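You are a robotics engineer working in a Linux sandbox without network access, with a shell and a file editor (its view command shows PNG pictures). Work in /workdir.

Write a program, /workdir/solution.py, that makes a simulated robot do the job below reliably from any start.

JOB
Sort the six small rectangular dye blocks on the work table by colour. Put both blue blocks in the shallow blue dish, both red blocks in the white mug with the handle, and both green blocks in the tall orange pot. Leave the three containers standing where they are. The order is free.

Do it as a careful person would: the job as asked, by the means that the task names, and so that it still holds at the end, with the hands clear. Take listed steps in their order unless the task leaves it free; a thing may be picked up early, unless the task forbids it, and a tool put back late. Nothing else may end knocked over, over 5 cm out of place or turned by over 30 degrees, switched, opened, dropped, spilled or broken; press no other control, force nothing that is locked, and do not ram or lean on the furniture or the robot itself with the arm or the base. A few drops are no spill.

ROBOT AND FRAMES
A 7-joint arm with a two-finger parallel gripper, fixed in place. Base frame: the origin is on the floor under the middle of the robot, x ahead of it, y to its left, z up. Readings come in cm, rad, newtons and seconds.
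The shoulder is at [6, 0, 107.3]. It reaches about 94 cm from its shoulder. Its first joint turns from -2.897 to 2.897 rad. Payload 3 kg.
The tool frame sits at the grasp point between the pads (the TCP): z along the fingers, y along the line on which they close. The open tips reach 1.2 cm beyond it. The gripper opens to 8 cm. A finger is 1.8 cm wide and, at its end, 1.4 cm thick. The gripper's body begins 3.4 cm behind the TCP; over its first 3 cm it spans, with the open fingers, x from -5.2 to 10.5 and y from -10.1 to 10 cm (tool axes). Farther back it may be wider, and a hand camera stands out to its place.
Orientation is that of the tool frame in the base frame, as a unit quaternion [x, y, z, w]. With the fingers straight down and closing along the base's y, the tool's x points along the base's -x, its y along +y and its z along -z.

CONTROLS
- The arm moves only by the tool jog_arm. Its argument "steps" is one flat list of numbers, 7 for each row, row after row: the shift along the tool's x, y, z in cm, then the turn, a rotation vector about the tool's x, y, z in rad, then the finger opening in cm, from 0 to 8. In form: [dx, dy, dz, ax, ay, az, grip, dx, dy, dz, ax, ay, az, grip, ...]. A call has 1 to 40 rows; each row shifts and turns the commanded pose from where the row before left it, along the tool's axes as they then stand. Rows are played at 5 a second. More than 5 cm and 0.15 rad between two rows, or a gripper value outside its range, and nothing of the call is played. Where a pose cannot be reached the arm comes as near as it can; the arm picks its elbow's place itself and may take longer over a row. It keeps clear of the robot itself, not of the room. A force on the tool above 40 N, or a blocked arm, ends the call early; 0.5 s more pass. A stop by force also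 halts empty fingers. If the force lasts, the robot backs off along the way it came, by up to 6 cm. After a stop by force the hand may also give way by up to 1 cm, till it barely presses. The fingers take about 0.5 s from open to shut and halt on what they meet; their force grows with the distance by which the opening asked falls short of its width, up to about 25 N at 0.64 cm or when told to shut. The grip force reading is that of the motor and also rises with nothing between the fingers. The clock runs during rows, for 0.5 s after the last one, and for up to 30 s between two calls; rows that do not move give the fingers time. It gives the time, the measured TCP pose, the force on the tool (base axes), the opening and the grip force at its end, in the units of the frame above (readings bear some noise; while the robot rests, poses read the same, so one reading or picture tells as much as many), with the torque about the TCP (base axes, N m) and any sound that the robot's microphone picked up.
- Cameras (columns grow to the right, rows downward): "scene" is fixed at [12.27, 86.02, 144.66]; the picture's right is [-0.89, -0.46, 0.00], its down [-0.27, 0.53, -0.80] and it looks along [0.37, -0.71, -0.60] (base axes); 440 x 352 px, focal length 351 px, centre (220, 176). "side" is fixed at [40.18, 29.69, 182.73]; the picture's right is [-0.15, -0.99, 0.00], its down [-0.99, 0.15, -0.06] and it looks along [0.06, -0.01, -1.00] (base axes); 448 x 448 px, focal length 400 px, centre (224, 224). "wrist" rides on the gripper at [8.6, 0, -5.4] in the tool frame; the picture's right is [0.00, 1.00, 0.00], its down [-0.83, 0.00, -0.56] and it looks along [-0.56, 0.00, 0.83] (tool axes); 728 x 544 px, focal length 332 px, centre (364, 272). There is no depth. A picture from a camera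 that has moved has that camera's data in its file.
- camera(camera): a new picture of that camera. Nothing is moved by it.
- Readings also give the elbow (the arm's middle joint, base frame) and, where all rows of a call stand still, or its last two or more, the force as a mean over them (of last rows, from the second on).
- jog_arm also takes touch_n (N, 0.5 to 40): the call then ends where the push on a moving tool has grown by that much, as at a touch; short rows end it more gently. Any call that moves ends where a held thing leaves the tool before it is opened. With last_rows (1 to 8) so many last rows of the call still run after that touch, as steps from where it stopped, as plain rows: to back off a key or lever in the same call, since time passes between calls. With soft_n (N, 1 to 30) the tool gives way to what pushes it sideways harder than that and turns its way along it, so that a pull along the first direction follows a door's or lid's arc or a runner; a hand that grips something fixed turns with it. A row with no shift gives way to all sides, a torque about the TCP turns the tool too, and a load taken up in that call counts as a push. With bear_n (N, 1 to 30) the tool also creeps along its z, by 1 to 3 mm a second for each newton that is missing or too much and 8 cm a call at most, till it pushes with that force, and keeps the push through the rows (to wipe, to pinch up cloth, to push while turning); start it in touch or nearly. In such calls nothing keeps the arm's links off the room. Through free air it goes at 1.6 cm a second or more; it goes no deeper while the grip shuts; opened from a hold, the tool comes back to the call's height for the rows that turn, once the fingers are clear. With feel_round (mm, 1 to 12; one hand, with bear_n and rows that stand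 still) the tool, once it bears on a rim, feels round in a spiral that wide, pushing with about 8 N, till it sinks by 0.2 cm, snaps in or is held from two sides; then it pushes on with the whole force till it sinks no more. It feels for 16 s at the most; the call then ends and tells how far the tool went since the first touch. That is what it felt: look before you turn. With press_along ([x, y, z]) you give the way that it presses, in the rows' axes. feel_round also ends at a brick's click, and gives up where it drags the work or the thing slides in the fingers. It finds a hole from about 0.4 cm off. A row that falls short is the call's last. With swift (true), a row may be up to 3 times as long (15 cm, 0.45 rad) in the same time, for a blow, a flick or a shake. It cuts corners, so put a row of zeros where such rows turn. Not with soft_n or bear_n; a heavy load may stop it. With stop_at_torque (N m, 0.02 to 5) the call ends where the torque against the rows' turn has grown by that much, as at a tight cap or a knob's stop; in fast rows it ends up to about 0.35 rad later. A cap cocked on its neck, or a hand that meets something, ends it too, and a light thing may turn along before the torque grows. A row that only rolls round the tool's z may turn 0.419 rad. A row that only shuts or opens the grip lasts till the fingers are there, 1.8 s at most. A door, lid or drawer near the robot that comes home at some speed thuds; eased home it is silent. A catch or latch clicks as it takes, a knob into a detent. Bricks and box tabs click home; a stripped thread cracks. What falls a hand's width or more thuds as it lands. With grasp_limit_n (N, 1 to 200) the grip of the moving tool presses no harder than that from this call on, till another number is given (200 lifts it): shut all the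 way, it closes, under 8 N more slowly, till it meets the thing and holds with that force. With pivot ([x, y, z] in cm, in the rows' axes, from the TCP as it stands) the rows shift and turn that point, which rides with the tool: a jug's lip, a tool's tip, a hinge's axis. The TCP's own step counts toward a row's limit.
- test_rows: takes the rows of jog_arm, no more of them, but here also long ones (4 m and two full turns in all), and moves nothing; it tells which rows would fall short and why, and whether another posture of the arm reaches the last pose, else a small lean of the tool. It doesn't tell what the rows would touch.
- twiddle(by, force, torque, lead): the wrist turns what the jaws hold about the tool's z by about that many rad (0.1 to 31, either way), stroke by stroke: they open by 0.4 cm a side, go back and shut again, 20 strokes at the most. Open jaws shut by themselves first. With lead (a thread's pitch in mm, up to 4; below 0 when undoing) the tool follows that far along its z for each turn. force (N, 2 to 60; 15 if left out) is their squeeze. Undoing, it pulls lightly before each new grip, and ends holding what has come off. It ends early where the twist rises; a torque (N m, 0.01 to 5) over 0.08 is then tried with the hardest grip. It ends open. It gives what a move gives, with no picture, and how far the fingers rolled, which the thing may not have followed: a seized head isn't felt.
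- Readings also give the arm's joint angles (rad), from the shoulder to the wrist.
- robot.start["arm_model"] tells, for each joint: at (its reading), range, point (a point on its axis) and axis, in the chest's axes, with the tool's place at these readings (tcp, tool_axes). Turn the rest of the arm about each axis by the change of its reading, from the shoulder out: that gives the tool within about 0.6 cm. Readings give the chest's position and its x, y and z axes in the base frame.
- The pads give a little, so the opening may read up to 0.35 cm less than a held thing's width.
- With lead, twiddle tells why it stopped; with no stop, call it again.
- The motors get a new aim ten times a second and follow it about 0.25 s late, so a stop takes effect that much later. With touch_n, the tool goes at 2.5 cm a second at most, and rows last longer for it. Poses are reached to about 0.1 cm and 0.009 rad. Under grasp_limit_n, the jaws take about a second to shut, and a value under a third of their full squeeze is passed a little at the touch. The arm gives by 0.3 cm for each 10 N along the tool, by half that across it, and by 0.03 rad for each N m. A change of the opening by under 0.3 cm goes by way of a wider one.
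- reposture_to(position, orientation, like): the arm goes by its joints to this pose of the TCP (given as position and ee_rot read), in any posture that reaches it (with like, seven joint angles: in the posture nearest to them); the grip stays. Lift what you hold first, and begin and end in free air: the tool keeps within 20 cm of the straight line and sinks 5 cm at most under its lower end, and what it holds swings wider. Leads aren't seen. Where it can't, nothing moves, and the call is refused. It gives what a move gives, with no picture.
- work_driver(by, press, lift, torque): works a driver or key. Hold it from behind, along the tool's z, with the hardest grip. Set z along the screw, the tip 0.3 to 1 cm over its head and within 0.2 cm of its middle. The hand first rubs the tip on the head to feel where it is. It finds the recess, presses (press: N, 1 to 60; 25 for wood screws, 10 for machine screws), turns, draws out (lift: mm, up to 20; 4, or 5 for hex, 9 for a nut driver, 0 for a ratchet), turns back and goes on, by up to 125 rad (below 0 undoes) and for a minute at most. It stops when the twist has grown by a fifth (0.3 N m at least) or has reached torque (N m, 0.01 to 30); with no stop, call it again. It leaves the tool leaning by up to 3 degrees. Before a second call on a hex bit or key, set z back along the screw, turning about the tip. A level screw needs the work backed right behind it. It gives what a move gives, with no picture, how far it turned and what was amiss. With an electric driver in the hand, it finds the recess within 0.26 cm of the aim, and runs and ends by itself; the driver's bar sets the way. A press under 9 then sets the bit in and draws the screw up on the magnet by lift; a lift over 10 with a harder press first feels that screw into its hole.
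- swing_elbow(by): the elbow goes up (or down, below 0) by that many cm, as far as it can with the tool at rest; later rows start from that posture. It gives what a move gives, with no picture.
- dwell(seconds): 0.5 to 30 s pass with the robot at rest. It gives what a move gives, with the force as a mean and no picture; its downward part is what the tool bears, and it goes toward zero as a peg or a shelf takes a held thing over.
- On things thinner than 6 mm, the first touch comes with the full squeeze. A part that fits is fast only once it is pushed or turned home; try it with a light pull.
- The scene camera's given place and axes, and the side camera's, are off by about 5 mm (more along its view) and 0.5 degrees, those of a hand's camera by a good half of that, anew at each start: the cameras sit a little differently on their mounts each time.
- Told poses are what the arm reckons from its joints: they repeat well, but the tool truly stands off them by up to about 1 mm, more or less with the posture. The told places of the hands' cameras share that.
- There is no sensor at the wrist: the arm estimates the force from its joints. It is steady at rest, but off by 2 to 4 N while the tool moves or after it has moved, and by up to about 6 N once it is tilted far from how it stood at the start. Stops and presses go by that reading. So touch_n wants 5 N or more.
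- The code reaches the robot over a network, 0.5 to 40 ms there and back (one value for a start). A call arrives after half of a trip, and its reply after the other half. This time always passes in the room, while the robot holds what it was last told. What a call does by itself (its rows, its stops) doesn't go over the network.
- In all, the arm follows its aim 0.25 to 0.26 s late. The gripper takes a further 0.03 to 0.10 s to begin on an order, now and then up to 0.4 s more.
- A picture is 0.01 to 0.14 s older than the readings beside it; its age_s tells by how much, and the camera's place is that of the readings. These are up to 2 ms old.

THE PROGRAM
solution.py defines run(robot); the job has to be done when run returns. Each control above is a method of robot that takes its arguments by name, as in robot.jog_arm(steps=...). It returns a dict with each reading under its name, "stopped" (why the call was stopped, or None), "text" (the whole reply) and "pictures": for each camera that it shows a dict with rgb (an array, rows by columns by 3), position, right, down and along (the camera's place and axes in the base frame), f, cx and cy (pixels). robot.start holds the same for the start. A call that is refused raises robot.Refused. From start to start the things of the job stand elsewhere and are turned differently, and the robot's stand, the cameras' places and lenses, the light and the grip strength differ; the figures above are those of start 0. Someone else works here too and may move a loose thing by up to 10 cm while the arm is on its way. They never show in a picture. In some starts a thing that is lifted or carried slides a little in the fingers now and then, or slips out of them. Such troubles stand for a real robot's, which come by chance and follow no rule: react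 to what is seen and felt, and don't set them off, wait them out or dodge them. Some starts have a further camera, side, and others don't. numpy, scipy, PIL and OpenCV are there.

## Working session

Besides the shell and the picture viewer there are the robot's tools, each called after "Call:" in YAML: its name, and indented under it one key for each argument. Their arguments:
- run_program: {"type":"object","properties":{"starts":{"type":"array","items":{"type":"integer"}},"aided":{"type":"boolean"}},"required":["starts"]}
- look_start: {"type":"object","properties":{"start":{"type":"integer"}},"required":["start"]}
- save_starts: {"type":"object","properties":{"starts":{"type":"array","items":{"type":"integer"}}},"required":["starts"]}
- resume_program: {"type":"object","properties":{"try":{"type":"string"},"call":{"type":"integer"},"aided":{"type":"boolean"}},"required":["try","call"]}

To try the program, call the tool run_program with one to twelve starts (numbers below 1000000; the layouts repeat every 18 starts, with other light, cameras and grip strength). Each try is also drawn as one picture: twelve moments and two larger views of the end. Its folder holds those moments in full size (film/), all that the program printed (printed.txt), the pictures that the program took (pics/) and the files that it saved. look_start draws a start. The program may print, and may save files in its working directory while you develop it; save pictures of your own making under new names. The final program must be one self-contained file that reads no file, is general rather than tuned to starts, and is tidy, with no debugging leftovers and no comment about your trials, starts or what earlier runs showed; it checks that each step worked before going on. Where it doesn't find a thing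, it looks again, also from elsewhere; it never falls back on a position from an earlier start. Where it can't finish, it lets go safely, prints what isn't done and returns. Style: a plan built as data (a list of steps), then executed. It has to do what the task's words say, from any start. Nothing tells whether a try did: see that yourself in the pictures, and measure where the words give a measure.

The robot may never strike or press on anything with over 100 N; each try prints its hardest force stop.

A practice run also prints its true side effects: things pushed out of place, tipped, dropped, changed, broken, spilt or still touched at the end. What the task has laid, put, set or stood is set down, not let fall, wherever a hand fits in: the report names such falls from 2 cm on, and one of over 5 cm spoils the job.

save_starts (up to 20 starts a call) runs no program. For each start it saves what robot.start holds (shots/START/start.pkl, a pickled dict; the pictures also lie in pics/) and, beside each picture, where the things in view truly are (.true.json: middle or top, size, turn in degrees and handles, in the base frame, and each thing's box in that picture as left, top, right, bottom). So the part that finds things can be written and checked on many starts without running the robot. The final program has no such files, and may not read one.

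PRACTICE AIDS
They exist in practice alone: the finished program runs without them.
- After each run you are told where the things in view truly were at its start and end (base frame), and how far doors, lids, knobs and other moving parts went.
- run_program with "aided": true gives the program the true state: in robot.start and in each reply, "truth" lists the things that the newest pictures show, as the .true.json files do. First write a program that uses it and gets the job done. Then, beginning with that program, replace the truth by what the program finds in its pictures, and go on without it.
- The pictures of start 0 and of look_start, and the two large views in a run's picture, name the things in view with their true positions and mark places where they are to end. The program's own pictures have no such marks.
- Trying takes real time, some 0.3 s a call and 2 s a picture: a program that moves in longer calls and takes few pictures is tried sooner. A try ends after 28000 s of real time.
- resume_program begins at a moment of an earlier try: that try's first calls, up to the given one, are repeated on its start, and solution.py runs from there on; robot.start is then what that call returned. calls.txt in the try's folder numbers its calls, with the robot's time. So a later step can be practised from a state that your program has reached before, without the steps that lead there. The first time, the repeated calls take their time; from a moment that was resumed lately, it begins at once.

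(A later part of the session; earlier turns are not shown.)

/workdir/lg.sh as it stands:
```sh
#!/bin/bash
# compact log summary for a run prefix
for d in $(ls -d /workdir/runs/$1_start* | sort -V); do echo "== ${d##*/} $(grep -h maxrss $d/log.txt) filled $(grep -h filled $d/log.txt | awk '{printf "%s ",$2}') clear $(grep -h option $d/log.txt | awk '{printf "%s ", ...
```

```bash
cd /workdir && cat parts/e_act.py parts/f_steps.py parts/z_debug.py
```

```text
# ---------------------------------------------------------------- moving

class Setback(Exception):
    """A step did not work out."""


class Arm:
    """Turns poses into rows for jog_arm and keeps the latest readings."""

    def __init__(self, robot):
        self.robot, self.reading = robot, robot.start
        self.opening = min(float(robot.start["grip_width"]), 8.0)
        self.aim = self.pose

    @property
    def pose(self):
        position = np.array(self.reading["position"], float)
        axes = Rotation.from_quat(self.reading["ee_rot"]).as_matrix()
        yaw, tilt, roll = Rotation.from_matrix(axes * (-1, 1, -1)).as_euler("ZYX")
        return np.r_[position, wound(yaw, position, spare=0.5), tilt, roll]

    @property
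    def width(self):
        return self.reading["grip_width"]

    def stations(self, way, stride, turn):
        """The commanded pose and the poses after it along the way, no farther apart than stride and turn."""
        poses = [self.aim]
        for goal in way:
            change = goal - poses[-1]
            count = int(max(norm(change[:3]) / stride, np.abs(change[3:]).sum() / turn)) + 1
            poses += list(np.linspace(poses[-1], goal, count + 1)[1:])
        return poses

    def steps(self, poses):
        rows = [[*(b[:3] - a[:3]) @ axes_of(a), *Rotation.from_matrix(axes_of(a).T @ axes_of(b)).as_rotvec(), self.opening]
                for a, b in zip(poses, poses[1:])]
        return np.ravel(rows).tolist()

    def can_follow(self, way):
        return "would fall short" not in self.robot.test_rows(steps=self.steps(self.stations(way, 10.0, 0.35)[:41]))

    def follow(self, way, stride=FREE_STRIDE, rest=0):
        """Go through these poses and rest for some rows; tells whether the arm got there. Slow moves stop at a touch."""
        poses = self.stations(list(way) + [way[-1]] * rest, stride, 0.13)
        limits = {"touch_n": TOUCH_FORCE} if stride <= GUARDED_STRIDE else {}
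        for first in range(0, len(poses) - 1, 40):
            part = poses[first:first + 41]
            self.reading = self.robot.jog_arm(steps=self.steps(part), **limits)
            if self.reading["stopped"]:
                self.aim = self.pose
                return False
            self.aim = part[-1]
        error = self.pose - self.aim
        arrived = norm(error[:3]) < 1.0 and norm(error[3:]) < 0.06
        self.aim = self.aim + error * (0.5 if arrived else 1.0)
        return arrived

    def grip(self, opening):
        self.opening = float(opening)
        self.reading = self.robot.jog_arm(steps=[0.0] * 6 + [self.opening])

    def picture(self):
        return View(self.robot.camera(camera="wrist")["pictures"]["wrist"], self.width)


@dataclass
class Cargo:
    """The block in the fingers: its corners in the tool frame, and the pose that it was taken in."""
    colour: str
    corners: np.ndarray
    width: float
    taken_at: np.ndarray
    tries: int = 0

    @classmethod
    def of(cls, block, pose, width):
        """The block as it stands once the fingers have squared and centred it."""
        length, breadth, height = block.size
        size = (breadth, length, height) if abs(np.sin(pose[3] - block.yaw)) > 0.7 else block.size
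        xy = pose[:2] + unit(pose[3]) * ((block.xy - pose[:2]) @ unit(pose[3]))
        held = replace(block, xy=xy, yaw=pose[3], size=size)
        return cls(block.colour, (held.corners() - pose[:3]) @ axes_of(pose), width, pose)

    @property
    def tilt(self):
        return self.taken_at[4]


# ---------------------------------------------------------------- the steps of the job

class Sorter:
    def __init__(self, robot):
        self.robot, self.arm, self.world = robot, Arm(robot), World()
        self.cargo = None
        self.lost_at = None
        self.felt_table = None
        self.work_area = []
        self.attempts, self.failed_grasps = [], []
        self.placed = dict.fromkeys(HOME_OF, 0)

    # Moving

    @property
    def travel_z(self):
        return self.world.table + TRAVEL_HEIGHT

    def way_to(self, goal, via=None):
        """Straight up out of the things, then over them to the goal, round the shoulder and not past it."""
        start = at_height(self.arm.aim, max(self.arm.aim[2], self.travel_z))
        middle = (start + goal) / 2
        if via is not None:
            share = norm(via - start[:2]) / (norm(via - start[:2]) + norm(via - goal[:2]) + 1e-6)
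            middle = np.r_[via, start[2], start[3:] + share * (goal[3:] - start[3:])]
        elif norm(middle[:2] - SHOULDER[:2]) < 36:
            middle[:2] = SHOULDER[:2] + 36 * unit((azimuth(start) + azimuth(goal)) / 2)
        return [start, middle, goal]

    def move(self, way, stride=None, rest=0):
        arrived = self.arm.follow(way, stride or (CARRY_STRIDE if self.cargo else FREE_STRIDE), rest)
        if self.cargo and not arrived:
            self.arm.grip(0)
        if self.cargo and self.arm.width < EMPTY_WIDTH:
            colour, self.cargo, self.lost_at = self.cargo.colour, None, self.arm.aim[:2]
            raise Setback(f"the {colour} block slipped out of the fingers")
        return arrived

    def rise(self, extra=0.0):
        self.move([at_height(self.arm.aim, max(self.arm.aim[2], self.travel_z + extra))])

    def lower(self, pose, creep):
        """Go down to the pose, creeping for the last stretch; tells whether nothing was touched."""
        return self.move([at_height(pose, pose[2] + creep)], GUARDED_STRIDE) and self.move([pose], CREEP_STRIDE)

    def reachable(self, options, hover_z):
        """The best of the options that has room and that the arm can reach."""
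        refused = []
        for option in options:
            if option.clearance < 0.15 or any(norm(option.pose[3:5] - angles) < 0.1 for angles in refused):
                continue
            if self.arm.can_follow(self.way_to(at_height(option.pose, hover_z)) + [option.pose]):
                return option
            refused.append(option.pose[3:5])
            if len(refused) > 25:
                break
        raise Setback("the hand has no room there")

    def approach(self, pose, hover_z, via=None, over=None):
        """Go over the pose and nearly down to it, looking at each halt; tells whether all still stands as planned."""
        planned = self.world.layout_near(pose[:2])
        if not self.move(self.way_to(at_height(pose, hover_z), via), rest=3):
            raise Setback("the arm did not get over its goal")
        self.look()
        if self.world.changed_near(pose[:2], planned) or (over and over not in self.world.in_sight):
            return False
        if not self.move([at_height(pose, pose[2] + LAST_LOOK)], GUARDED_STRIDE, rest=2):
            raise Setback("the hand met something on its way down")
        self.look()
        return not self.world.changed_near(pose[:2], planned)

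    # Looking

    def look(self):
        view = self.arm.picture()
        self.world.observe(view, holding=self.cargo is not None)
        return view

    def go_to_view(self, xy, height, yaw=None):
        yaws = [yaw] if yaw is not None else self.arm.aim[3] + np.array([0, 0.6, -0.6, 1.2, -1.2, 1.8, 2.4, 3.0])
        pose = camera_pose(xy, self.world.table + height, yaws)
        self.move(self.way_to(at_height(pose, max(pose[2], self.travel_z))), rest=3)

    def look_from(self, *stand):
        self.go_to_view(*stand)
        return self.look()

    def pictures_from(self, stands):
        views = []
        for stand in stands:
            self.go_to_view(*stand)
            views.append(self.arm.picture())
        return views

    def stand_over(self, site):
        """A camera place over the site, drawn back from a tall neighbour that might hide it."""
        xy = site
        for name in self.world.containers.keys() - {"dish"}:
            away = site - self.world.containers[name]
            if 3 < norm(away) < 11:
                xy = site + 3 * away / norm(away)
        return xy, CLOSE_HEIGHT + 3

    @staticmethod
    def stands_around(site):
        return [(site + 11 * unit(azimuth(site) + side), CLOSE_HEIGHT, azimuth(site) + yaw)
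                for side, yaw in ((1.9, -0.9), (2.8, -0.3), (-2.8, 0.3), (-1.9, 0.9), (-0.7, 1.4))]

    def stands_above(self, turns, outward=0.0):
        heading = azimuth(self.world.middle)
        radius = np.clip(norm(self.world.middle - SHOULDER[:2]), 48, 62) + outward
        return [(SHOULDER[:2] + radius * unit(heading + turn), OVERVIEW_HEIGHT, heading + turn / 3)
                for turn in turns if abs(heading + turn) < 1.7]

    def stands_along(self):
        """Camera places along the row of things, out on its near side and back on its far side."""
        world = self.world
        self.work_area += list(world.containers.values()) + [
            block.xy for block in world.blocks if block.misfit < FAIR_FIT and norm(block.xy - world.middle) < 45]
        places = np.array(self.work_area or [world.middle])
        middle, outward = places.mean(0), azimuth(places.mean(0))
        if len(places) >= 5:
            across = np.linalg.svd(places - middle)[2][1]
            outward = np.arctan2(*(across * np.sign(across @ unit(outward)))[::-1])
        along, out = unit(outward + np.pi / 2), unit(outward)
        s, t = (places - middle) @ along, (places - middle) @ out
        spots = np.linspace(s.min() - 3, s.max() + 3, max(3, int((s.max() - s.min() + 6) / 13) + 2))
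        near = [(middle + (spot - 3) * along + (t.min() + 1) * out, CLOSE_HEIGHT, outward + 1.1) for spot in spots]
        far = [(middle + (spot + 3) * along + (t.max() - 1) * out, CLOSE_HEIGHT, outward - 1.3) for spot in spots]
        return near + far[::-1]

    def digest(self, views, doubt):
        """Calibrate the camera and the table with these views too, then take in what they show."""
        self.world.matches += match_views(views)
        if not self.world.calibrate(*((self.felt_table, 0.01) if self.felt_table else (self.world.table, doubt))):
            return False
        for view in views:
            self.world.observe(view, holding=self.cargo is not None)
        return True

    def search(self, what, site, found):
        """Look again, first near the site and then from everywhere, until found() holds."""
        if found():
            return
        near = [] if site is None else [self.stand_over(site), (site, OVERVIEW_HEIGHT, azimuth(site)),
                                        *self.stands_around(site)]
        wide = self.stands_above((0.8, 0.4, 0, -0.4, -0.8), 12) + self.stands_above((-1.1, -0.5, 0, 0.5, 1.1), -6)
        for stand in near + self.stands_along() + wide:
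            self.look_from(*stand)
            if found():
                return
        raise Setback(f"{what} was not found")

    def locate(self, name):
        world = self.world
        self.search(f"the {name}", world.containers.get(name),
                    lambda: name in world.containers and name not in world.unsure)
        return world.containers[name]

    def study(self, site):
        """Make sure of the containers, and of what else stands near the site; tells whether that was known before."""
        known = not self.world.unsure
        for name in list(self.world.unsure):
            self.locate(name)
        if all(norm(site - other) > 6 for other in self.world.studied):
            self.world.studied.append(site)
            self.digest(self.pictures_from(self.stands_around(site)), 3.0)
            known = False
        return known

    # Steps

    def overview(self):
        """Find the work in the start's pictures, then measure the table and find the things from above."""
        world = self.world
        hints = []
        for camera, picture in self.robot.start["pictures"].items():
            view = View(picture, self.robot.start["grip_width"] if camera == "wrist" else None)
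            found = find_blocks(view, world.base_at, view.open, 1 - view.open)
            hints += [block.xy for block in found if block.misfit < FAIR_FIT and in_working_range(block.xy)]
        world.middle = SHOULDER[:2] + 58 * unit(0.0)
        if hints:
            near = norm(np.array(hints)[:, None] - hints) < 35
            world.middle = np.array(hints)[near[np.argmax(near.sum(1))]].mean(0)
        for turns, outward in (((0.42, 0.14, -0.14, -0.42), 0), ((-0.7, -0.35, 0, 0.35, 0.7), 9), ((1.2, 0.9, -0.9, -1.2), 0)):
            measured = self.digest(self.pictures_from(self.stands_above(turns, outward)), 15.0)
            if measured and len(world.containers) == len(SHAPES) and len(world.blocks) >= 4:
                break
        if world.outline is None:
            raise Setback("the table was not found")

    def survey(self):
        """Pass close over all things, to calibrate the camera and to see what stands near them."""
        if not self.digest(self.pictures_from(self.stands_along()), 3.0):
            raise Setback("the close pictures do not agree")

    def prepare(self, colour):
        """Make sure of the colour's container; at the dish the hand goes low, so look round it too."""
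        centre = self.locate(HOME_OF[colour])
        if HOME_OF[colour] == "dish":
            self.study(centre)

    def next_block(self, colour, site):
        self.search(f"a loose {colour} block", site, lambda: self.world.loose_blocks(colour))

        def trouble(block):
            attempts = sum(norm(xy - block.xy) < 3 for xy in self.attempts)
            return 200 * (block.misfit > FAIR_FIT) + 60 * (attempts // 2) + norm(block.xy - site)

        return min(self.world.loose_blocks(colour), key=trouble)

    def fetch(self, colour):
        """Take a loose block of this colour and lift it."""
        world = self.world
        site = self.arm.aim[:2] if self.lost_at is None else self.lost_at
        for _ in range(8):
            block = self.next_block(colour, site)
            site = block.xy
            self.study(site)
            self.look_from(*self.stand_over(site))
            if block not in world.blocks or norm(block.xy - site) > 1.5 or not self.study(site):
                continue
            if block.misfit > FAIR_FIT or block not in world.in_sight:
                world.blocks.remove(block)
                continue
            self.attempts.append(site)
            options = grasp_options(block, world.room_around(site, block), self.arm.aim[3], self.failed_grasps)
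            option = self.reachable(options, self.travel_z + 3)
            self.arm.opening = option.opening
            if self.approach(option.pose, self.travel_z + 3):
                self.failed_grasps.append(option.pose)
                self.grasp(block, option.pose)
                self.failed_grasps.pop()
                self.lost_at = None
                return self.rise()
        raise Setback(f"no {colour} block kept still to be taken")

    def grasp(self, block, pose):
        """Go down round the block and shut the fingers; the first upright grasp also feels for the table."""
        feel = not self.felt_table and abs(pose[4]) < 0.1 and not self.world.in_dish(block.xy)
        if not self.lower(at_height(pose, pose[2] - 0.7 * feel), 0.4 + 0.7 * feel):
            error = self.arm.aim[2] + TIP_GAP - pose[2]
            if abs(error) > 0.65:
                raise Setback("the hand met something before it reached the block")
            if feel:
                self.felt_table = self.world.table + error
                self.world.calibrate(self.felt_table, 0.01)
            block.base += error
            self.move([at_height(pose, pose[2] + error)])
        self.arm.grip(0)
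        cargo = Cargo.of(block, self.arm.aim, self.arm.width)
        if abs(self.arm.width - np.ptp(cargo.corners[:, 1])) > 0.7:
            self.arm.grip(min(max(self.arm.width, np.ptp(cargo.corners[:, 1])) + 1.0, 8.0))
            raise Setback(f"the fingers did not close squarely on the {block.colour} block")
        self.world.blocks.remove(block)
        self.cargo = cargo

    def deliver(self, colour):
        """Carry the held block to its container and let it go there."""
        world, name = self.world, HOME_OF[colour]
        self.cargo.tries += 1
        hover_z = max(world.table + SHAPES[name].height + 8, self.travel_z)
        for _ in range(5):
            self.prepare(colour)
            option = self.reachable(release_options(world, name, self.cargo, self.arm.aim[3]), hover_z)
            if self.approach(option.pose, hover_z, carry_route(world, self.arm.aim[:2], option.pose[:2], name), name):
                self.release(option, creep=1.0 if name == "dish" else 0.0)
                self.placed[colour] += 1
                return
            if name not in world.in_sight:
                world.unsure.add(name)
        raise Setback(f"the {name} did not keep still")

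    def put_back(self, colour):
        """Set the held block down on the table again, near where it was taken."""
        self.cargo.tries += 1
        self.lost_at = self.cargo.taken_at[:2]
        for _ in range(3):
            option = self.reachable(release_options(self.world, None, self.cargo, self.arm.aim[3]), self.travel_z)
            if self.approach(option.pose, self.travel_z + 3):
                return self.release(option, creep=1.0)
        raise Setback(f"no place kept free for the {colour} block")

    def release(self, option, creep):
        """Go the last way down, open, rise, and make sure that the block has left the fingers."""
        if not self.lower(option.pose, creep) and self.arm.aim[2] > option.pose[2] + 1.5:
            raise Setback("the hand met something before the block was in its place")
        cargo, self.cargo = self.cargo, None
        self.arm.grip(min(max(option.opening, self.arm.width + 0.55), 8.0))
        self.move([self.arm.aim], rest=2)
        self.move([at_height(self.arm.aim, self.arm.aim[2] + 5.5)], 1.5)
        self.arm.grip(0)
        if self.arm.width > EMPTY_WIDTH:
            self.cargo = replace(cargo, width=self.arm.width)
            raise Setback("the block stayed in the fingers")

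    def confirm(self, colour):
        """Look into the colour's container: it must hold something of that colour now."""
        world, name = self.world, HOME_OF[colour]
        for _ in range(3):
            view = self.look_from(self.locate(name), max(SHAPES[name].height + 17, CLOSE_HEIGHT))
            if name in world.in_sight and norm(world.containers[name] - view.place[:2]) < 3.5:
                if filled_area(view, colour, world.containers[name], world.table) < 2.0:
                    self.placed[colour] = 0
                    raise Setback(f"no {colour} block is seen in the {name}")
                return

    def inspect(self):
        """Look over the whole work once more: no block may be left out."""
        for stand in self.stands_along():
            self.look_from(*stand)
        if any(self.world.loose_blocks(colour, GOOD_FIT) for colour in HOME_OF):
            raise Setback("a block is still lying outside its container")

    def retire(self):
        """Lift the hand clear; a block that is still held first goes straight back to where it lay."""
        if self.cargo:
            back, width, self.cargo = self.cargo.taken_at, self.cargo.width, None
            self.move(self.way_to(at_height(back, self.travel_z)), CARRY_STRIDE)
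            self.lower(back, 1.0)
            self.arm.grip(width + 1.0)
        self.rise(extra=12)

    def still_to_place(self, colour):
        world = self.world
        seen_home = sum(block.colour == colour and block.misfit < FAIR_FIT and world.is_home(block) for block in world.blocks)
        missing = BLOCKS_PER_COLOUR - max(self.placed[colour], seen_home)
        return max(missing, min(len(world.loose_blocks(colour, GOOD_FIT)), BLOCKS_PER_COLOUR))


# ---------------------------------------------------------------- the plan

@dataclass(frozen=True)
class Step:
    action: str
    colour: str = None


def make_plan(sorter, setbacks):
    """The steps that remain, with the colours that gave least trouble first."""
    plan = [] if sorter.work_area else [Step("overview"), Step("survey")]
    left = Counter({colour: sorter.still_to_place(colour) for colour in HOME_OF})
    if sorter.cargo:
        held, tries = sorter.cargo.colour, sorter.cargo.tries
        if tries < 2:
            plan += [Step("deliver", held), Step("confirm", held)]
            left[held] -= 1
        else:
            plan += [Step("put_back", held) if tries < 4 else Step("retire")]
    for colour in sorted(HOME_OF, key=lambda colour: setbacks[colour] // 3):
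        if setbacks[colour] < SETBACKS_PER_COLOUR:
            plan += [Step(action, colour) for action in ("prepare", "fetch", "deliver", "confirm")] * left[colour]
    return plan + [Step("inspect")]


def execute(sorter, step):
    """Carry out one step; tells whether it worked."""
    try:
        getattr(sorter, step.action)(*([step.colour] if step.colour else []))
    except Exception as trouble:
        print(f"Setback in {step.action}: {trouble}")
        return False
    return True


def run(robot):
    sorter, setbacks = Sorter(robot), Counter()
    plan = make_plan(sorter, setbacks)
    while plan and setbacks[None] < 4:
        step = plan.pop(0)
        if not execute(sorter, step):
            setbacks[step.colour] += 1
            plan = make_plan(sorter, setbacks)
    execute(sorter, Step("retire"))
    left = {colour: sorter.still_to_place(colour) for colour in HOME_OF}
    for colour in filter(left.get, left):
        print(f"Not done: {left[colour]} {colour} block(s) not known to be in the {HOME_OF[colour]}")
    if not any(left.values()):
        print("All six blocks are sorted")


_run = run


def run(robot):
    import time, json, traceback, pickle
    log = open('log.txt', 'w')
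    def P(*a):
        print(*[np.round(x, 2).tolist() if isinstance(x, (np.ndarray, float, np.floating)) else x for x in a], file=log, flush=True)
    S = {}
    pics = []
    def wrap(cls, name, after):
        f = getattr(cls, name)
        def g(self, *a, **k):
            S.setdefault(cls.__name__, self)
            r = f(self, *a, **k)
            after(self, r, *a, **k)
            return r
        setattr(cls, name, g)
    wrap(Sorter, 'reachable', lambda s, r, *a: P('  option', r.pose, 'open', r.opening, 'clear', r.clearance))
    wrap(Sorter, 'approach', lambda s, r, *a, **k: r or P('  approach: changed', s.world.unsure, s.world.in_sight))
    wrap(Sorter, 'grasp', lambda s, r, b, p: P('  grasp', b.colour, b.xy, np.degrees(b.yaw), 'misfit', b.misfit, 'w', s.arm.width, 'z', s.arm.aim[2], 'table', s.world.table))
    wrap(Sorter, 'release', lambda s, r, o, **k: 0)
    wrap(Arm, 'follow', lambda s, r, *a, **k: r or P('  follow failed', (s.reading['stopped'] or '')[:70], s.pose, 'goal', a[0][-1], 'w', s.width, np.array(s.reading['contact_force'])))
    wrap(Arm, 'picture', lambda s, r: pics.append((s.width, S['Sorter'].cargo and S['Sorter'].cargo.colour, S.get('step'))))
    wrap(Sorter, 'digest', lambda *a: 0)
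    wrap(Sorter, 'move', lambda *a, **k: 0)
    for n in ('overview', 'survey', 'prepare', 'fetch', 'deliver', 'confirm', 'inspect', 'put_back'):
        def mk(n, f):
            def g(s, *a):
                S['Sorter'] = s; S['step'] = n
                t = time.process_time()
                try:
                    return f(s, *a)
                except Setback as e:
                    P('SETBACK', e); raise
                except Exception:
                    P('BUG', traceback.format_exc()[-700:]); print('BUG'); raise
                finally:
                    w = s.world
                    if n != 'prepare':
                        P(n, *a, 't', s.arm.reading['time_s'], 'cpu', time.process_time() - t, 'pics', len(pics), *[x for k, v in w.containers.items() for x in (k, v)], w.unsure or '',
                          *([x for b in w.blocks for x in (b.colour[0], np.r_[b.xy, b.misfit])] if n in ('survey', 'inspect') else []))
            return g
        setattr(Sorter, n, mk(n, getattr(Sorter, n)))
    fa = filled_area
    def fa2(*a):
        r = fa(*a); P('  filled', r); return r
    run.__globals__['filled_area'] = fa2
    try:
        _run(robot)
    except Exception:
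        print(traceback.format_exc()[-700:])
    s = S['Sorter']
    import resource; P('maxrss', resource.getrusage(0).ru_maxrss // 1024)
    json.dump(dict(pics=pics, mount=np.array(s.world.mount).tolist(), table=s.world.table), open('meta.json', 'w'))
```

Call:
run_program:
  starts: [194,196,197,201,202,203,206,211]

```text
start 194: the program ran to its end; ended at 441 s after 272 calls; force stops 0; side effects: none; picture: runs/013_start194/film.png
truly, at the start (base frame, cm): dye block middle [38.4, 42.2, 76.6], turned 38.0 degrees; white mug middle [52.0, 45.3, 80.7], turned -139.0 degrees; dye block middle [58.0, 16.5, 76.6], turned -82.0 degrees; dye block middle [50.8, 32.0, 76.6], turned 122.0 degrees; wax cube dish middle [65.7, 32.6, 77.1], turned 61.0 degrees; dye block middle [73.2, 15.3, 76.6], turned -14.0 degrees; dye block middle [51.5, 22.3, 76.6], turned -25.0 degrees; tool pot middle [78.4, 23.4, 81.8], turned 124.0 degrees; dye block middle [39.5, 52.0, 76.6], turned -137.0 degrees
truly, at the end (base frame, cm): dye block middle [52.8, 46.1, 78.4], turned 58.0 degrees; white mug middle [52.0, 45.3, 80.7], turned -139.0 degrees; dye block middle [52.8, 46.0, 77.2], turned -91.0 degrees; dye block middle [68.1, 32.6, 77.0], turned 173.0 degrees; wax cube dish middle [65.7, 32.6, 77.1], turned 61.0 degrees; dye block middle [63.8, 31.5, 77.0], turned -58.0 degrees; dye block middle [78.6, 23.4, 77.2], turned -38.0 degrees; tool pot middle [78.5, 23.5, 81.8], turned 125.0 degrees; dye block middle [78.5, 23.4, 78.4], turned -128.0 degrees; scouring sponge middle [104.7, 9.9, 77.6]; paper towel middle [83.7, 42.2, 76.0], its own corners [[68.9, 43.8, 76.0], [82.1, 27.4, 76.0], [98.5, 40.6, 76.0], [85.3, 56.9, 76.0]], 100% lying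 open; small dosing cup middle [110.9, 31.6, 78.2], turned -105.0 degrees; bamboo skewer middle [96.3, 53.5, 87.0], turned -105.0 degrees; stain remover spray middle [114.6, 1.4, 87.2], turned 15.0 degrees; silicone mat middle [107.9, 36.9, 76.1], turned -105.0 degrees
All six blocks are sorted

start 196: the program ran to its end; ended at 447 s after 272 calls; force stops 0; side effects: none; picture: runs/013_start196/film.png
truly, at the start (base frame, cm): dye block middle [37.7, 38.3, 76.6], turned 135.0 degrees; white mug middle [43.3, 50.7, 80.7], turned -148.0 degrees; dye block middle [59.6, 19.2, 76.6], turned 118.0 degrees; dye block middle [45.9, 33.9, 76.6], turned -23.0 degrees; wax cube dish middle [62.8, 33.5, 77.1], turned 0.0 degrees; dye block middle [71.0, 19.1, 76.6], turned 135.0 degrees; dye block middle [50.5, 25.9, 76.6], turned 24.0 degrees; tool pot middle [77.1, 13.2, 81.8], turned -128.0 degrees; dye block middle [29.6, 44.8, 76.6], turned 119.0 degrees; tabbed wick middle [55.9, 55.3, 79.0], turned -45.0 degrees; tabbed wick middle [51.8, 60.6, 79.0], turned -45.0 degrees
truly, at the end (base frame, cm): dye block middle [44.3, 51.4, 78.4], turned 167.0 degrees; white mug middle [43.3, 50.7, 80.7], turned -148.0 degrees; dye block middle [44.3, 51.2, 77.2], turned 78.0 degrees; dye block middle [60.8, 34.7, 77.0], turned -25.0 degrees; wax cube dish middle [62.8, 33.5, 77.1], turned 0.0 degrees; dye block middle [64.2, 31.4, 77.0], turned 133.0 degrees; dye block middle [77.1, 13.1, 77.2], turned 15.0 degrees; tool pot middle [77.1, 13.1, 81.8], turned -128.0 degrees; dye block middle [77.1, 13.1, 78.4], turned 105.0 degrees; stain remover spray trigger middle [111.6, 0.6, 94.0], turned to -0.0 degrees (shut 0.0, open 20.0); scouring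 sponge middle [104.7, 9.9, 77.6]; paper towel middle [83.7, 42.2, 76.0], its own corners [[68.9, 43.8, 76.0], [82.1, 27.4, 76.0], [98.5, 40.6, 76.0], [85.3, 56.9, 76.0]], 100% lying open; stain remover spray middle [114.6, 1.4, 87.2], turned 15.0 degrees; small dosing cup middle [110.9, 31.6, 78.2], turned -105.0 degrees; silicone mat middle [107.9, 36.9, 76.1], turned -105.0 degrees; round cork trivet middle [116.2, 23.7, 76.5], turned -105.0 degrees
truly, parts that move: stain remover spray trigger turns from 0 (shut) to 20 (open) degrees: -0 at the start, -0 to -0 on the way, -0 at the end
All six blocks are sorted

start 197: the program ran to its end; ended at 469 s after 280 calls; force stops 0; side effects: none; picture: runs/013_start197/film.png
truly, at the start (base frame, cm): dye block middle [46.0, 56.1, 76.6], turned -123.0 degrees; white mug middle [58.5, 47.7, 80.7], turned 43.0 degrees; dye block middle [68.2, 26.0, 76.6], turned 4.0 degrees; dye block middle [40.1, 36.8, 76.6], turned -73.0 degrees; wax cube dish middle [62.9, 34.7, 77.1], turned -45.0 degrees; dye block middle [65.0, 10.3, 76.6], turned -16.0 degrees; dye block middle [46.9, 26.0, 76.6], turned 158.0 degrees; tool pot middle [75.2, 11.6, 81.8], turned -137.0 degrees; dye block middle [36.6, 50.4, 76.6], turned 133.0 degrees
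truly, at the end (base frame, cm): dye block middle [57.2, 46.4, 78.4], turned -155.0 degrees; white mug middle [58.5, 47.7, 80.7], turned 43.0 degrees; dye block middle [57.8, 46.9, 77.2], turned -15.0 degrees; dye block middle [61.7, 36.8, 77.0], turned -44.0 degrees; wax cube dish middle [62.9, 34.7, 77.1], turned -45.0 degrees; dye block middle [64.9, 33.6, 77.0], turned -25.0 degrees; dye block middle [75.3, 11.7, 77.2], turned 163.0 degrees; tool pot middle [75.3, 11.7, 81.8], turned -137.0 degrees; dye block middle [75.2, 11.7, 78.4], turned 135.0 degrees; scouring sponge middle [104.6, 9.9, 77.6]; stain remover spray middle [114.6, 1.5, 87.2], turned 15.0 degrees; paper towel middle [83.7, 42.2, 76.0], its own corners [[68.9, 43.8, 76.0], [82.1, 27.4, 76.0], [98.4, 40.6, 76.0], [85.3, 57.0, 76.0]], 100% lying open
All six blocks are sorted

start 201: the program ran to its end; ended at 507 s after 296 calls; force stops 0; side effects: none; picture: runs/013_start201/film.png
truly, at the start (base frame, cm): dye block middle [39.1, 49.6, 76.6], turned 175.0 degrees; white mug middle [53.8, 50.8, 80.7], turned -45.0 degrees; dye block middle [69.1, 25.0, 76.6], turned -98.0 degrees; dye block middle [45.4, 44.6, 76.6], turned -166.0 degrees; wax cube dish middle [66.5, 38.2, 77.1], turned -45.0 degrees; dye block middle [74.0, 14.6, 76.6], turned -138.0 degrees; dye block middle [51.5, 31.3, 76.6], turned 121.0 degrees; tool pot middle [81.9, 21.0, 81.8], turned 8.0 degrees; dye block middle [47.1, 64.9, 76.6], turned -28.0 degrees
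truly, at the end (base frame, cm): dye block middle [53.0, 51.7, 78.4], turned -177.0 degrees; white mug middle [53.8, 50.8, 80.7], turned -45.0 degrees; dye block middle [53.1, 51.6, 77.2], turned -109.0 degrees; dye block middle [68.8, 38.3, 77.0], turned -163.0 degrees; wax cube dish middle [66.5, 38.2, 77.1], turned -45.0 degrees; dye block middle [64.3, 39.4, 77.0], turned -23.0 degrees; dye block middle [81.7, 20.9, 77.2], turned 111.0 degrees; tool pot middle [81.8, 21.0, 81.8], turned 8.0 degrees; dye block middle [81.8, 21.0, 78.4], turned -21.0 degrees; scouring sponge middle [108.2, 13.5, 77.6]; stain remover spray trigger middle [115.1, 4.2, 94.0], turned to -0.0 degrees (shut 0.0, open 20.0); paper towel middle [87.2, 45.7, 76.0], its own corners [[72.4, 47.3, 76.0], [85.6, 31.0, 76.0], [102.0, 44.1, 76.0], [88.8, 60.5, 76.0]], 100% lying open; stain remover spray middle [118.1, 5.0, 87.2], turned 15.0 degrees
truly, parts that move: stain remover spray trigger turns from 0 (shut) to 20 (open) degrees: -0 at the start, -0 to -0 on the way, -0 at the end
All six blocks are sorted

start 202: the program ran to its end; ended at 449 s after 275 calls; force stops 0; side effects: none; picture: runs/013_start202/film.png
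truly, at the start (base frame, cm): dye block middle [39.7, 42.6, 76.6], turned -41.0 degrees; white mug middle [47.8, 46.1, 80.7], turned -39.0 degrees; dye block middle [55.9, 16.6, 76.6], turned -58.0 degrees; dye block middle [44.1, 31.3, 76.6], turned -63.0 degrees; wax cube dish middle [66.5, 30.4, 77.1], turned -35.0 degrees; dye block middle [68.7, 5.4, 76.6], turned 97.0 degrees; dye block middle [51.8, 30.5, 76.6], turned 18.0 degrees; tool pot middle [79.8, 15.8, 81.8], turned -39.0 degrees; dye block middle [38.4, 55.4, 76.6], turned -83.0 degrees; tabbed wick middle [51.8, 60.6, 79.0], turned -45.0 degrees
truly, at the end (base frame, cm): dye block middle [45.8, 45.7, 78.4], turned -38.0 degrees; white mug middle [47.8, 46.1, 80.7], turned -39.0 degrees; dye block middle [47.0, 46.8, 77.2], turned -78.0 degrees; dye block middle [67.7, 28.5, 77.0], turned -70.0 degrees; wax cube dish middle [66.5, 30.4, 77.1], turned -35.0 degrees; dye block middle [65.3, 32.4, 77.0], turned 110.0 degrees; dye block middle [79.8, 15.4, 77.2], turned 6.0 degrees; tool pot middle [79.9, 15.8, 81.8], turned -39.0 degrees; dye block middle [79.5, 18.4, 78.3], turned -167.0 degrees; scouring sponge middle [104.7, 9.9, 77.6]; stain remover spray middle [114.6, 1.4, 87.2], turned 15.0 degrees; paper towel middle [83.7, 42.2, 76.0], its own corners [[68.9, 43.8, 76.0], [82.1, 27.4, 76.0], [98.5, 40.6, 76.0], [85.3, 56.9, 76.0]], 100% lying open; small dosing cup middle [110.9, 31.6, 78.2], turned -105.0 degrees
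All six blocks are sorted

start 203: the program ran to its end; ended at 476 s after 297 calls; force stops 0; side effects: none; picture: runs/013_start203/film.png
truly, at the start (base frame, cm): dye block middle [34.3, 39.9, 76.6], turned -31.0 degrees; white mug middle [42.2, 47.7, 80.7], turned -134.0 degrees; dye block middle [63.1, 19.9, 76.6], turned 74.0 degrees; dye block middle [51.4, 40.0, 76.6], turned 151.0 degrees; wax cube dish middle [59.1, 32.4, 77.1], turned 149.0 degrees; dye block middle [69.6, 4.9, 76.6], turned -101.0 degrees; dye block middle [54.0, 20.1, 76.6], turned -124.0 degrees; tool pot middle [72.1, 23.8, 81.8], turned -50.0 degrees; dye block middle [23.8, 42.4, 76.6], turned -90.0 degrees; tabbed wick middle [52.3, 51.8, 79.0], turned -45.0 degrees; tabbed wick middle [48.3, 57.1, 79.0], turned -45.0 degrees; tabbed wick middle [53.1, 56.1, 79.0], turned -45.0 degrees; tabbed wick middle [52.2, 58.4, 79.0], turned -45.0 degrees
truly, at the end (base frame, cm): dye block middle [42.5, 47.3, 78.4], turned -22.0 degrees; white mug middle [42.2, 47.7, 80.7], turned -134.0 degrees; dye block middle [42.8, 48.5, 77.2], turned 84.0 degrees; dye block middle [57.1, 33.6, 77.0], turned 156.0 degrees; wax cube dish middle [59.1, 32.4, 77.1], turned 149.0 degrees; dye block middle [60.3, 30.5, 77.0], turned -64.0 degrees; dye block middle [72.0, 23.7, 77.2], turned -136.0 degrees; tool pot middle [72.1, 23.8, 81.8], turned -50.0 degrees; dye block middle [72.0, 23.9, 78.4], turned -96.0 degrees; stain remover spray trigger middle [108.1, -2.9, 94.0], turned to -0.0 degrees (shut 0.0, open 20.0); scouring sponge middle [101.1, 6.4, 77.6]; paper towel middle [80.1, 38.7, 76.0], its own corners [[65.4, 40.2, 76.0], [78.6, 23.9, 76.0], [94.9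, 37.1, 76.0], [81.7, 53.4, 76.0]], 100% lying open; stain remover spray middle [111.0, -2.1, 87.2], turned 15.0 degrees; small dosing cup middle [107.4, 28.1, 78.2], turned -105.0 degrees; silicone mat middle [104.3, 33.4, 76.1], turned -105.0 degrees; round cork trivet middle [112.6, 20.2, 76.5], turned -105.0 degrees
truly, parts that move: stain remover spray trigger turns from 0 (shut) to 20 (open) degrees: -0 at the start, -0 to -0 on the way, -0 at the end
All six blocks are sorted

start 206: the program ran to its end; ended at 440 s after 268 calls; force stops 0; side effects: none; picture: runs/013_start206/film.png
truly, at the start (base frame, cm): dye block middle [40.5, 44.9, 76.6], turned 13.0 degrees; white mug middle [50.3, 47.3, 80.7], turned -45.0 degrees; dye block middle [53.9, 23.1, 76.6], turned -17.0 degrees; dye block middle [39.7, 38.2, 76.6], turned 121.0 degrees; wax cube dish middle [60.7, 33.9, 77.1], turned 47.0 degrees; dye block middle [59.7, 16.0, 76.6], turned 16.0 degrees; dye block middle [42.1, 30.1, 76.6], turned 36.0 degrees; tool pot middle [76.2, 21.3, 81.8], turned -91.0 degrees; dye block middle [43.6, 53.8, 76.6], turned -24.0 degrees
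truly, at the end (base frame, cm): dye block middle [48.9, 48.0, 78.4], turned 12.0 degrees; white mug middle [50.3, 47.3, 80.7], turned -45.0 degrees; dye block middle [49.5, 48.1, 77.2], turned 2.0 degrees; dye block middle [58.7, 35.0, 77.0], turned -124.0 degrees; wax cube dish middle [60.7, 33.9, 77.1], turned 47.0 degrees; dye block middle [63.0, 33.8, 77.0], turned 6.0 degrees; dye block middle [76.2, 21.3, 77.2], turned 21.0 degrees; tool pot middle [76.1, 21.3, 81.8], turned -91.0 degrees; dye block middle [74.8, 21.6, 78.4], turned -23.0 degrees; scouring sponge middle [104.7, 9.9, 77.6]; stain remover spray trigger middle [111.6, 0.6, 94.0], turned to -0.0 degrees (shut 0.0, open 20.0); paper towel middle [83.7, 42.2, 76.0], its own corners [[68.9, 43.8, 76.0], [82.1, 27.4, 76.0], [98.5, 40.6, 76.0], [85.3, 56.9, 76.0]], 100% lying open; small dosing cup middle [110.9, 31.6, 78.2], turned -105.0 degrees; stain remover spray middle [114.6, 1.4, 87.2], turned 15.0 degrees; silicone mat middle [107.9, 36.9, 76.1], turned -105.0 degrees; bamboo skewer middle [96.3, 53.5, 87.0], turned -105.0 degrees
truly, parts that move: stain remover spray trigger turns from 0 (shut) to 20 (open) degrees: -0 at the start, -0 to -0 on the way, -0 at the end
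All six blocks are sorted

start 211: the program ran to its end; ended at 481 s after 291 calls; force stops 0; side effects: none; picture: runs/013_start211/film.png
truly, at the start (base frame, cm): dye block middle [46.1, 57.6, 76.6], turned -142.0 degrees; white mug middle [42.8, 45.8, 80.7], turned 148.0 degrees; dye block middle [55.0, 23.9, 76.6], turned 157.0 degrees; dye block middle [37.7, 37.6, 76.6], turned -23.0 degrees; wax cube dish middle [59.7, 34.3, 77.1], turned -133.0 degrees; dye block middle [60.9, 15.7, 76.6], turned 83.0 degrees; dye block middle [46.5, 29.6, 76.6], turned 88.0 degrees; tool pot middle [78.7, 15.7, 81.8], turned 52.0 degrees; dye block middle [28.6, 50.4, 76.6], turned -135.0 degrees
truly, at the end (base frame, cm): dye block middle [43.6, 45.0, 78.4], turned -125.0 degrees; white mug middle [42.8, 45.8, 80.7], turned 148.0 degrees; dye block middle [43.8, 45.2, 77.2], turned -166.0 degrees; dye block middle [61.7, 35.5, 77.0], turned 127.0 degrees; wax cube dish middle [59.7, 34.3, 77.1], turned -133.0 degrees; dye block middle [59.8, 32.0, 77.0], turned 87.0 degrees; dye block middle [78.7, 15.8, 77.2], turned 97.0 degrees; tool pot middle [78.7, 15.7, 81.8], turned 52.0 degrees; dye block middle [78.7, 15.7, 78.4], turned 167.0 degrees; scouring sponge middle [104.6, 9.9, 77.6]; stain remover spray trigger middle [111.6, 0.7, 94.0], turned to -0.0 degrees (shut 0.0, open 20.0); paper towel middle [83.7, 42.2, 76.0], its own corners [[68.9, 43.8, 76.0], [82.1, 27.4, 76.0], [98.4, 40.6, 76.0], [85.3, 57.0, 76.0]], 100% lying open; stain remover spray middle [114.6, 1.5, 87.2], turned 15.0 degrees; small dosing cup middle [110.9, 31.7, 78.2], turned -105.0 degrees; silicone mat middle [107.8, 37.0, 76.1], turned -105.0 degrees
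truly, parts that move: wax scale tare button slides from 0 (shut) to 2 (open) mm: -0 at the start, -0 to -0 on the way, -0 at the end; stain remover spray trigger turns from 0 (shut) to 20 (open) degrees: -0 at the start, -0 to -0 on the way, -0 at the end
All six blocks are sorted
```

```bash
cd /workdir && ./lg.sh 013; cat runs/013_start202/log.txt | cut -c1-200
```

```text
== 013_start194 maxrss 349 filled 9.81 12.26 8.15 9.87 8.37 16.31  clear 3.34 0.76 4.07 0.7 4.62 0.76 3.25 0.76 1.74 0.76 2.66 0.81 
  follow failed stopped in row 12: the force on the tool changed by as much as was ask [51.58, 22.37, 77.28, 2.69, 0.0, 0.0] goal [51.51, 22.37, 76.6, 2.7, 0.0, 0.0] w 3.72 [-0.5, 0.0, 0.7]
== 013_start196 maxrss 377 filled 9.85 11.85 7.9 10.2 8.53 16.73  clear 3.5 0.76 3.51 0.7 3.72 0.76 3.29 0.76 1.06 0.99 2.37 0.76 
  follow failed stopped in row 11: the force on the tool changed by as much as was ask [50.49, 25.87, 77.21, 0.42, 0.0, 0.0] goal [50.47, 25.9, 76.61, 0.42, 0.0, 0.0] w 3.74 [-0.5, 0.9, 0.6]
== 013_start197 maxrss 347 filled 8.81 10.62 7.81 10.32 8.31 16.88  clear 5.06 2.75 0.76 3.5 0.76 1.95 0.76 2.0 0.76 1.77 0.95 4.6 0.76 
  approach: changed set() {Block(colour='green', xy=array([36.54724572, 50.35966079]), yaw=np.float64(2.38237442897226), size=(3.5, 2.5, 1.2), base=np.float64(75.93591925575022), misfit=np.float64(0.07033871106
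  follow failed stopped in row 10: the force on the tool changed by as much as was ask [51.72, 23.14, 77.22, 2.7, 0.0, 0.0] goal [51.76, 23.16, 76.64, 2.7, 0.0, 0.0] w 3.8 [1.2, 1.6, 1.3]
  follow failed stopped in row 14: the force on the tool changed by as much as was ask [64.73, 33.65, 78.44, -0.43, -0.26, -0.0] goal [64.74, 33.6, 78.05, -0.43, -0.26, 0.0] w 2.44 [0.9, 0.3, 0.6]
== 013_start201 maxrss 379 filled 8.95 11.15 8.25 10.72 8.29 16.14  clear 2.75 0.76 0.81 2.5 0.76 2.75 0.76 3.75 0.76 1.77 0.81 1.95 0.76 0.95 
  follow failed stopped in row 13: the force on the tool changed by as much as was ask [51.56, 31.43, 77.31, 2.15, 0.0, 0.0] goal [51.53, 31.39, 76.72, 2.15, 0.0, 0.0] w 3.78 [-0.4, -1.2, 0.6]
  approach: changed set() {Block(colour='blue', xy=array([45.3510922 , 44.59697819]), yaw=np.float64(0.23561944901923448), size=(3.5, 2.5, 1.2), base=np.float64(76.05996444453407), misfit=np.float64(0.074028481
  follow failed  [80.46, 23.19, 93.86, 0.57, 0.11, -0.0] goal [78.81, 26.85, 96.86, 2.04, 0.3, 0.0] w 0.0 [-1.0, -0.8, 0.1]
  approach: changed set() {'dish', Block(colour='blue', xy=array([68.74823125, 38.27620954]), yaw=np.float64(0.3141592653589793), size=(3.5, 2.5, 1.2), base=np.float64(76.45997819649706), misfit=np.float64(0.08
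== 013_start202 maxrss 378 filled 9.83 13.38 8.0 13.75 8.41 17.04  clear 2.45 0.7 1.75 0.76 2.89 0.76 1.18 0.76 2.57 0.81 2.37 0.81 0.76 
  follow failed stopped in row 11: the force on the tool changed by as much as was ask [51.88, 30.51, 77.26, 1.91, -0.0, -0.0] goal [51.83, 30.53, 76.5, 1.91, 0.0, 0.0] w 4.79 [-1.0, 1.5, 0.6]
  approach: changed set() {Block(colour='blue', xy=array([67.640029  , 28.49355302]), yaw=np.float64(1.9373154697137058), size=(3.5, 2.5, 1.2), base=np.float64(76.40969194406917), misfit=np.float64(0.0568295136
== 013_start203 maxrss 365 filled 11.76 13.84 8.23 12.95 8.25 16.63  clear 3.59 4.01 0.76 2.75 0.76 1.8 0.76 1.74 0.76 1.77 0.81 7.2 0.76 
  approach: changed set() {Block(colour='green', xy=array([48.73197473, 23.5069726 ]), yaw=np.float64(1.0210176124166828), size=(3.5, 2.5, 1.2), base=np.float64(75.61979897018519), misfit=np.float64(0.037317939
  follow failed stopped in row 5: the force on the tool changed by as much as was aske [48.76, 23.44, 77.22, 0.99, -0.0, 0.0] goal [48.68, 23.48, 76.28, 0.99, 0.0, 0.0] w 3.71 [-1.6, -0.1, 0.8]
== 013_start206 maxrss 364 filled 9.72 13.49 7.57 10.49 8.31 16.48  clear 3.08 0.76 1.18 0.76 2.69 0.76 1.45 0.76 3.22 0.76 1.77 0.7 
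  follow failed stopped in row 8: the force on the tool changed by as much as was aske [42.22, 29.93, 77.23, 0.63, -0.0, -0.0] goal [42.17, 30.0, 76.49, 0.63, 0.0, 0.0] w 3.77 [-1.3, -0.7, 1.9]
== 013_start211 maxrss 390 filled 11.05 11.23 7.64 9.6 8.38 16.58  clear 2.75 0.76 2.02 0.76 1.74 0.76 1.25 0.76 2.85 0.91 1.58 0.7 
  follow failed stopped in row 11: the force on the tool changed by as much as was ask [46.52, 29.69, 77.24, 1.52, -0.0, 0.0] goal [46.5, 29.67, 76.63, 1.52, 0.0, 0.0] w 3.72 [-0.1, -1.2, 1.6]
  follow failed stopped in row 15: the force on the tool changed by as much as was ask [59.75, 32.1, 78.09, 1.51, -0.0, -0.0] goal [59.72, 32.1, 77.84, 1.51, -0.0, 0.0] w 2.41 [-0.2, 0.8, 0.2]
overview t 9.5 cpu 1.83 pics 4 mug [47.3, 46.68] dish [66.57, 30.17] pot [80.04, 15.53] 
survey t 41.1 cpu 4.26 pics 16 mug [47.06, 46.77] dish [66.48, 30.43] pot [79.88, 15.76]  b [44.1, 31.25, 0.05] g [51.83, 30.54, 0.04] r [39.72, 42.63, 0.07] r [55.94, 16.66, 0.07] g [38.39, 55.44, 0.
  option [51.83, 30.53, 77.2, 1.91, 0.0, 0.0] open 4.75 clear 2.45
  follow failed stopped in row 11: the force on the tool changed by as much as was ask [51.88, 30.51, 77.26, 1.91, -0.0, -0.0] goal [51.83, 30.53, 76.5, 1.91, 0.0, 0.0] w 4.79 [-1.0, 1.5, 0.6]
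  grasp green [51.75, 30.58] 18.0 misfit 0.06 w 3.42 z 77.4 table 76.01
fetch green t 82.5 cpu 4.19 pics 24 mug [47.07, 46.83] dish [66.46, 30.46] pot [79.88, 15.76] 
  option [79.88, 15.73, 87.01, 1.68, 0.0, 0.0] open 3.97 clear 0.7
deliver green t 98.4 cpu 1.38 pics 26 mug [47.06, 46.83] dish [66.47, 30.44] pot [79.85, 15.8] 
  filled 9.83
confirm green t 101.3 cpu 0.16 pics 27 mug [47.06, 46.83] dish [66.47, 30.44] pot [79.85, 15.83] 
  option [38.38, 55.48, 77.56, 1.54, 0.17, 0.0] open 4.0 clear 1.75
  grasp green [38.34, 55.39] 96.0 misfit 0.04 w 2.43 z 77.57 table 76.01
fetch green t 137.5 cpu 3.86 pics 35 mug [46.93, 46.85] dish [66.47, 30.44] pot [79.85, 15.83] 
  option [79.86, 15.8, 86.51, 1.68, 0.0, 0.0] open 2.98 clear 0.76
deliver green t 156.6 cpu 1.61 pics 37 mug [46.92, 46.85] dish [66.47, 30.42] pot [79.86, 15.84] 
  filled 13.38
confirm green t 159.5 cpu 0.16 pics 38 mug [46.92, 46.85] dish [66.47, 30.42] pot [79.86, 15.84] 
  option [55.93, 16.68, 77.41, 2.15, 0.0, 0.0] open 3.75 clear 2.89
  grasp red [55.91, 16.68] 123.0 misfit 0.05 w 2.41 z 77.37 table 76.01
fetch red t 196.7 cpu 3.92 pics 46 mug [46.92, 46.85] dish [66.45, 30.42] pot [79.86, 15.84] 
  option [46.92, 46.84, 83.71, 1.8, 0.0, 0.0] open 2.96 clear 0.76
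deliver red t 213.4 cpu 1.88 pics 48 mug [46.95, 46.87] dish [66.45, 30.42] pot [79.86, 15.84] 
  filled 8.0
confirm red t 215.5 cpu 0.15 pics 49 mug [46.89, 46.8] dish [66.45, 30.42] pot [79.86, 15.84] 
  option [39.52, 42.38, 77.72, 4.01, 0.79, 0.0] open 4.75 clear 1.18
  grasp red [39.73, 42.59] 139.5 misfit 0.04 w 3.43 z 77.71 table 76.01
fetch red t 254.1 cpu 3.89 pics 57 mug [46.94, 46.82] dish [66.41, 30.43] pot [79.86, 15.84] 
  option [47.12, 47.05, 84.71, 4.06, 0.0, 0.0] open 3.98 clear 0.76
deliver red t 269.9 cpu 1.95 pics 59 mug [46.94, 46.81] dish [66.41, 30.43] pot [79.86, 15.84] 
  filled 13.75
confirm red t 272.1 cpu 0.15 pics 60 mug [46.94, 46.75] dish [66.41, 30.44] pot [79.86, 15.84] 
  option [44.1, 31.31, 77.41, 2.02, 0.0, 0.0] open 3.75 clear 2.57
  grasp blue [44.1, 31.29] 115.5 misfit 0.04 w 2.41 z 77.44 table 76.01
fetch blue t 329.6 cpu 4.26 pics 73 mug [46.95, 46.8] dish [66.46, 30.44] pot [79.86, 15.84] 
  option [67.6, 28.47, 77.89, 1.93, 0.0, 0.0] open 3.21 clear 0.81
deliver blue t 350.0 cpu 2.02 pics 75 mug [46.95, 46.8] dish [66.47, 30.44] pot [79.86, 15.84] 
  filled 8.41
confirm blue t 352.3 cpu 0.15 pics 76 mug [46.95, 46.79] dish [66.47, 30.44] pot [79.86, 15.84] 
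  option [68.67, 5.45, 77.49, 1.68, -0.09, 0.0] open 3.75 clear 2.37
  grasp blue [68.66, 5.45] 96.0 misfit 0.03 w 2.41 z 77.5 table 76.01
fetch blue t 389.8 cpu 4.23 pics 84 mug [46.95, 46.79] dish [66.49, 30.38] pot [79.86, 15.86] 
  option [66.49, 32.69, 77.96, 1.58, -0.09, 0.0] open 3.21 clear 0.81
  approach: changed set() {Block(colour='blue', xy=array([67.640029  , 28.49355302]), yaw=np.float64(1.9373154697137058), size=(3.5, 2.5, 1.2), base=np.float64(76.40969194406917), misfit=np.float64(0.
  option [65.34, 32.4, 77.96, 1.93, -0.09, 0.0] open 3.21 clear 0.76
deliver blue t 414.9 cpu 4.14 pics 87 mug [46.94, 46.81] dish [66.49, 30.42] pot [79.86, 15.86] 
  filled 17.04
confirm blue t 417.3 cpu 0.15 pics 88 mug [46.94, 46.8] dish [66.49, 30.44] pot [79.86, 15.86] 
inspect t 448.1 cpu 1.85 pics 100 mug [46.96, 46.78] dish [66.48, 30.44] pot [79.87, 15.87]  b [67.66, 28.54, 0.07] b [65.34, 32.46, 0.08]
maxrss 378
```

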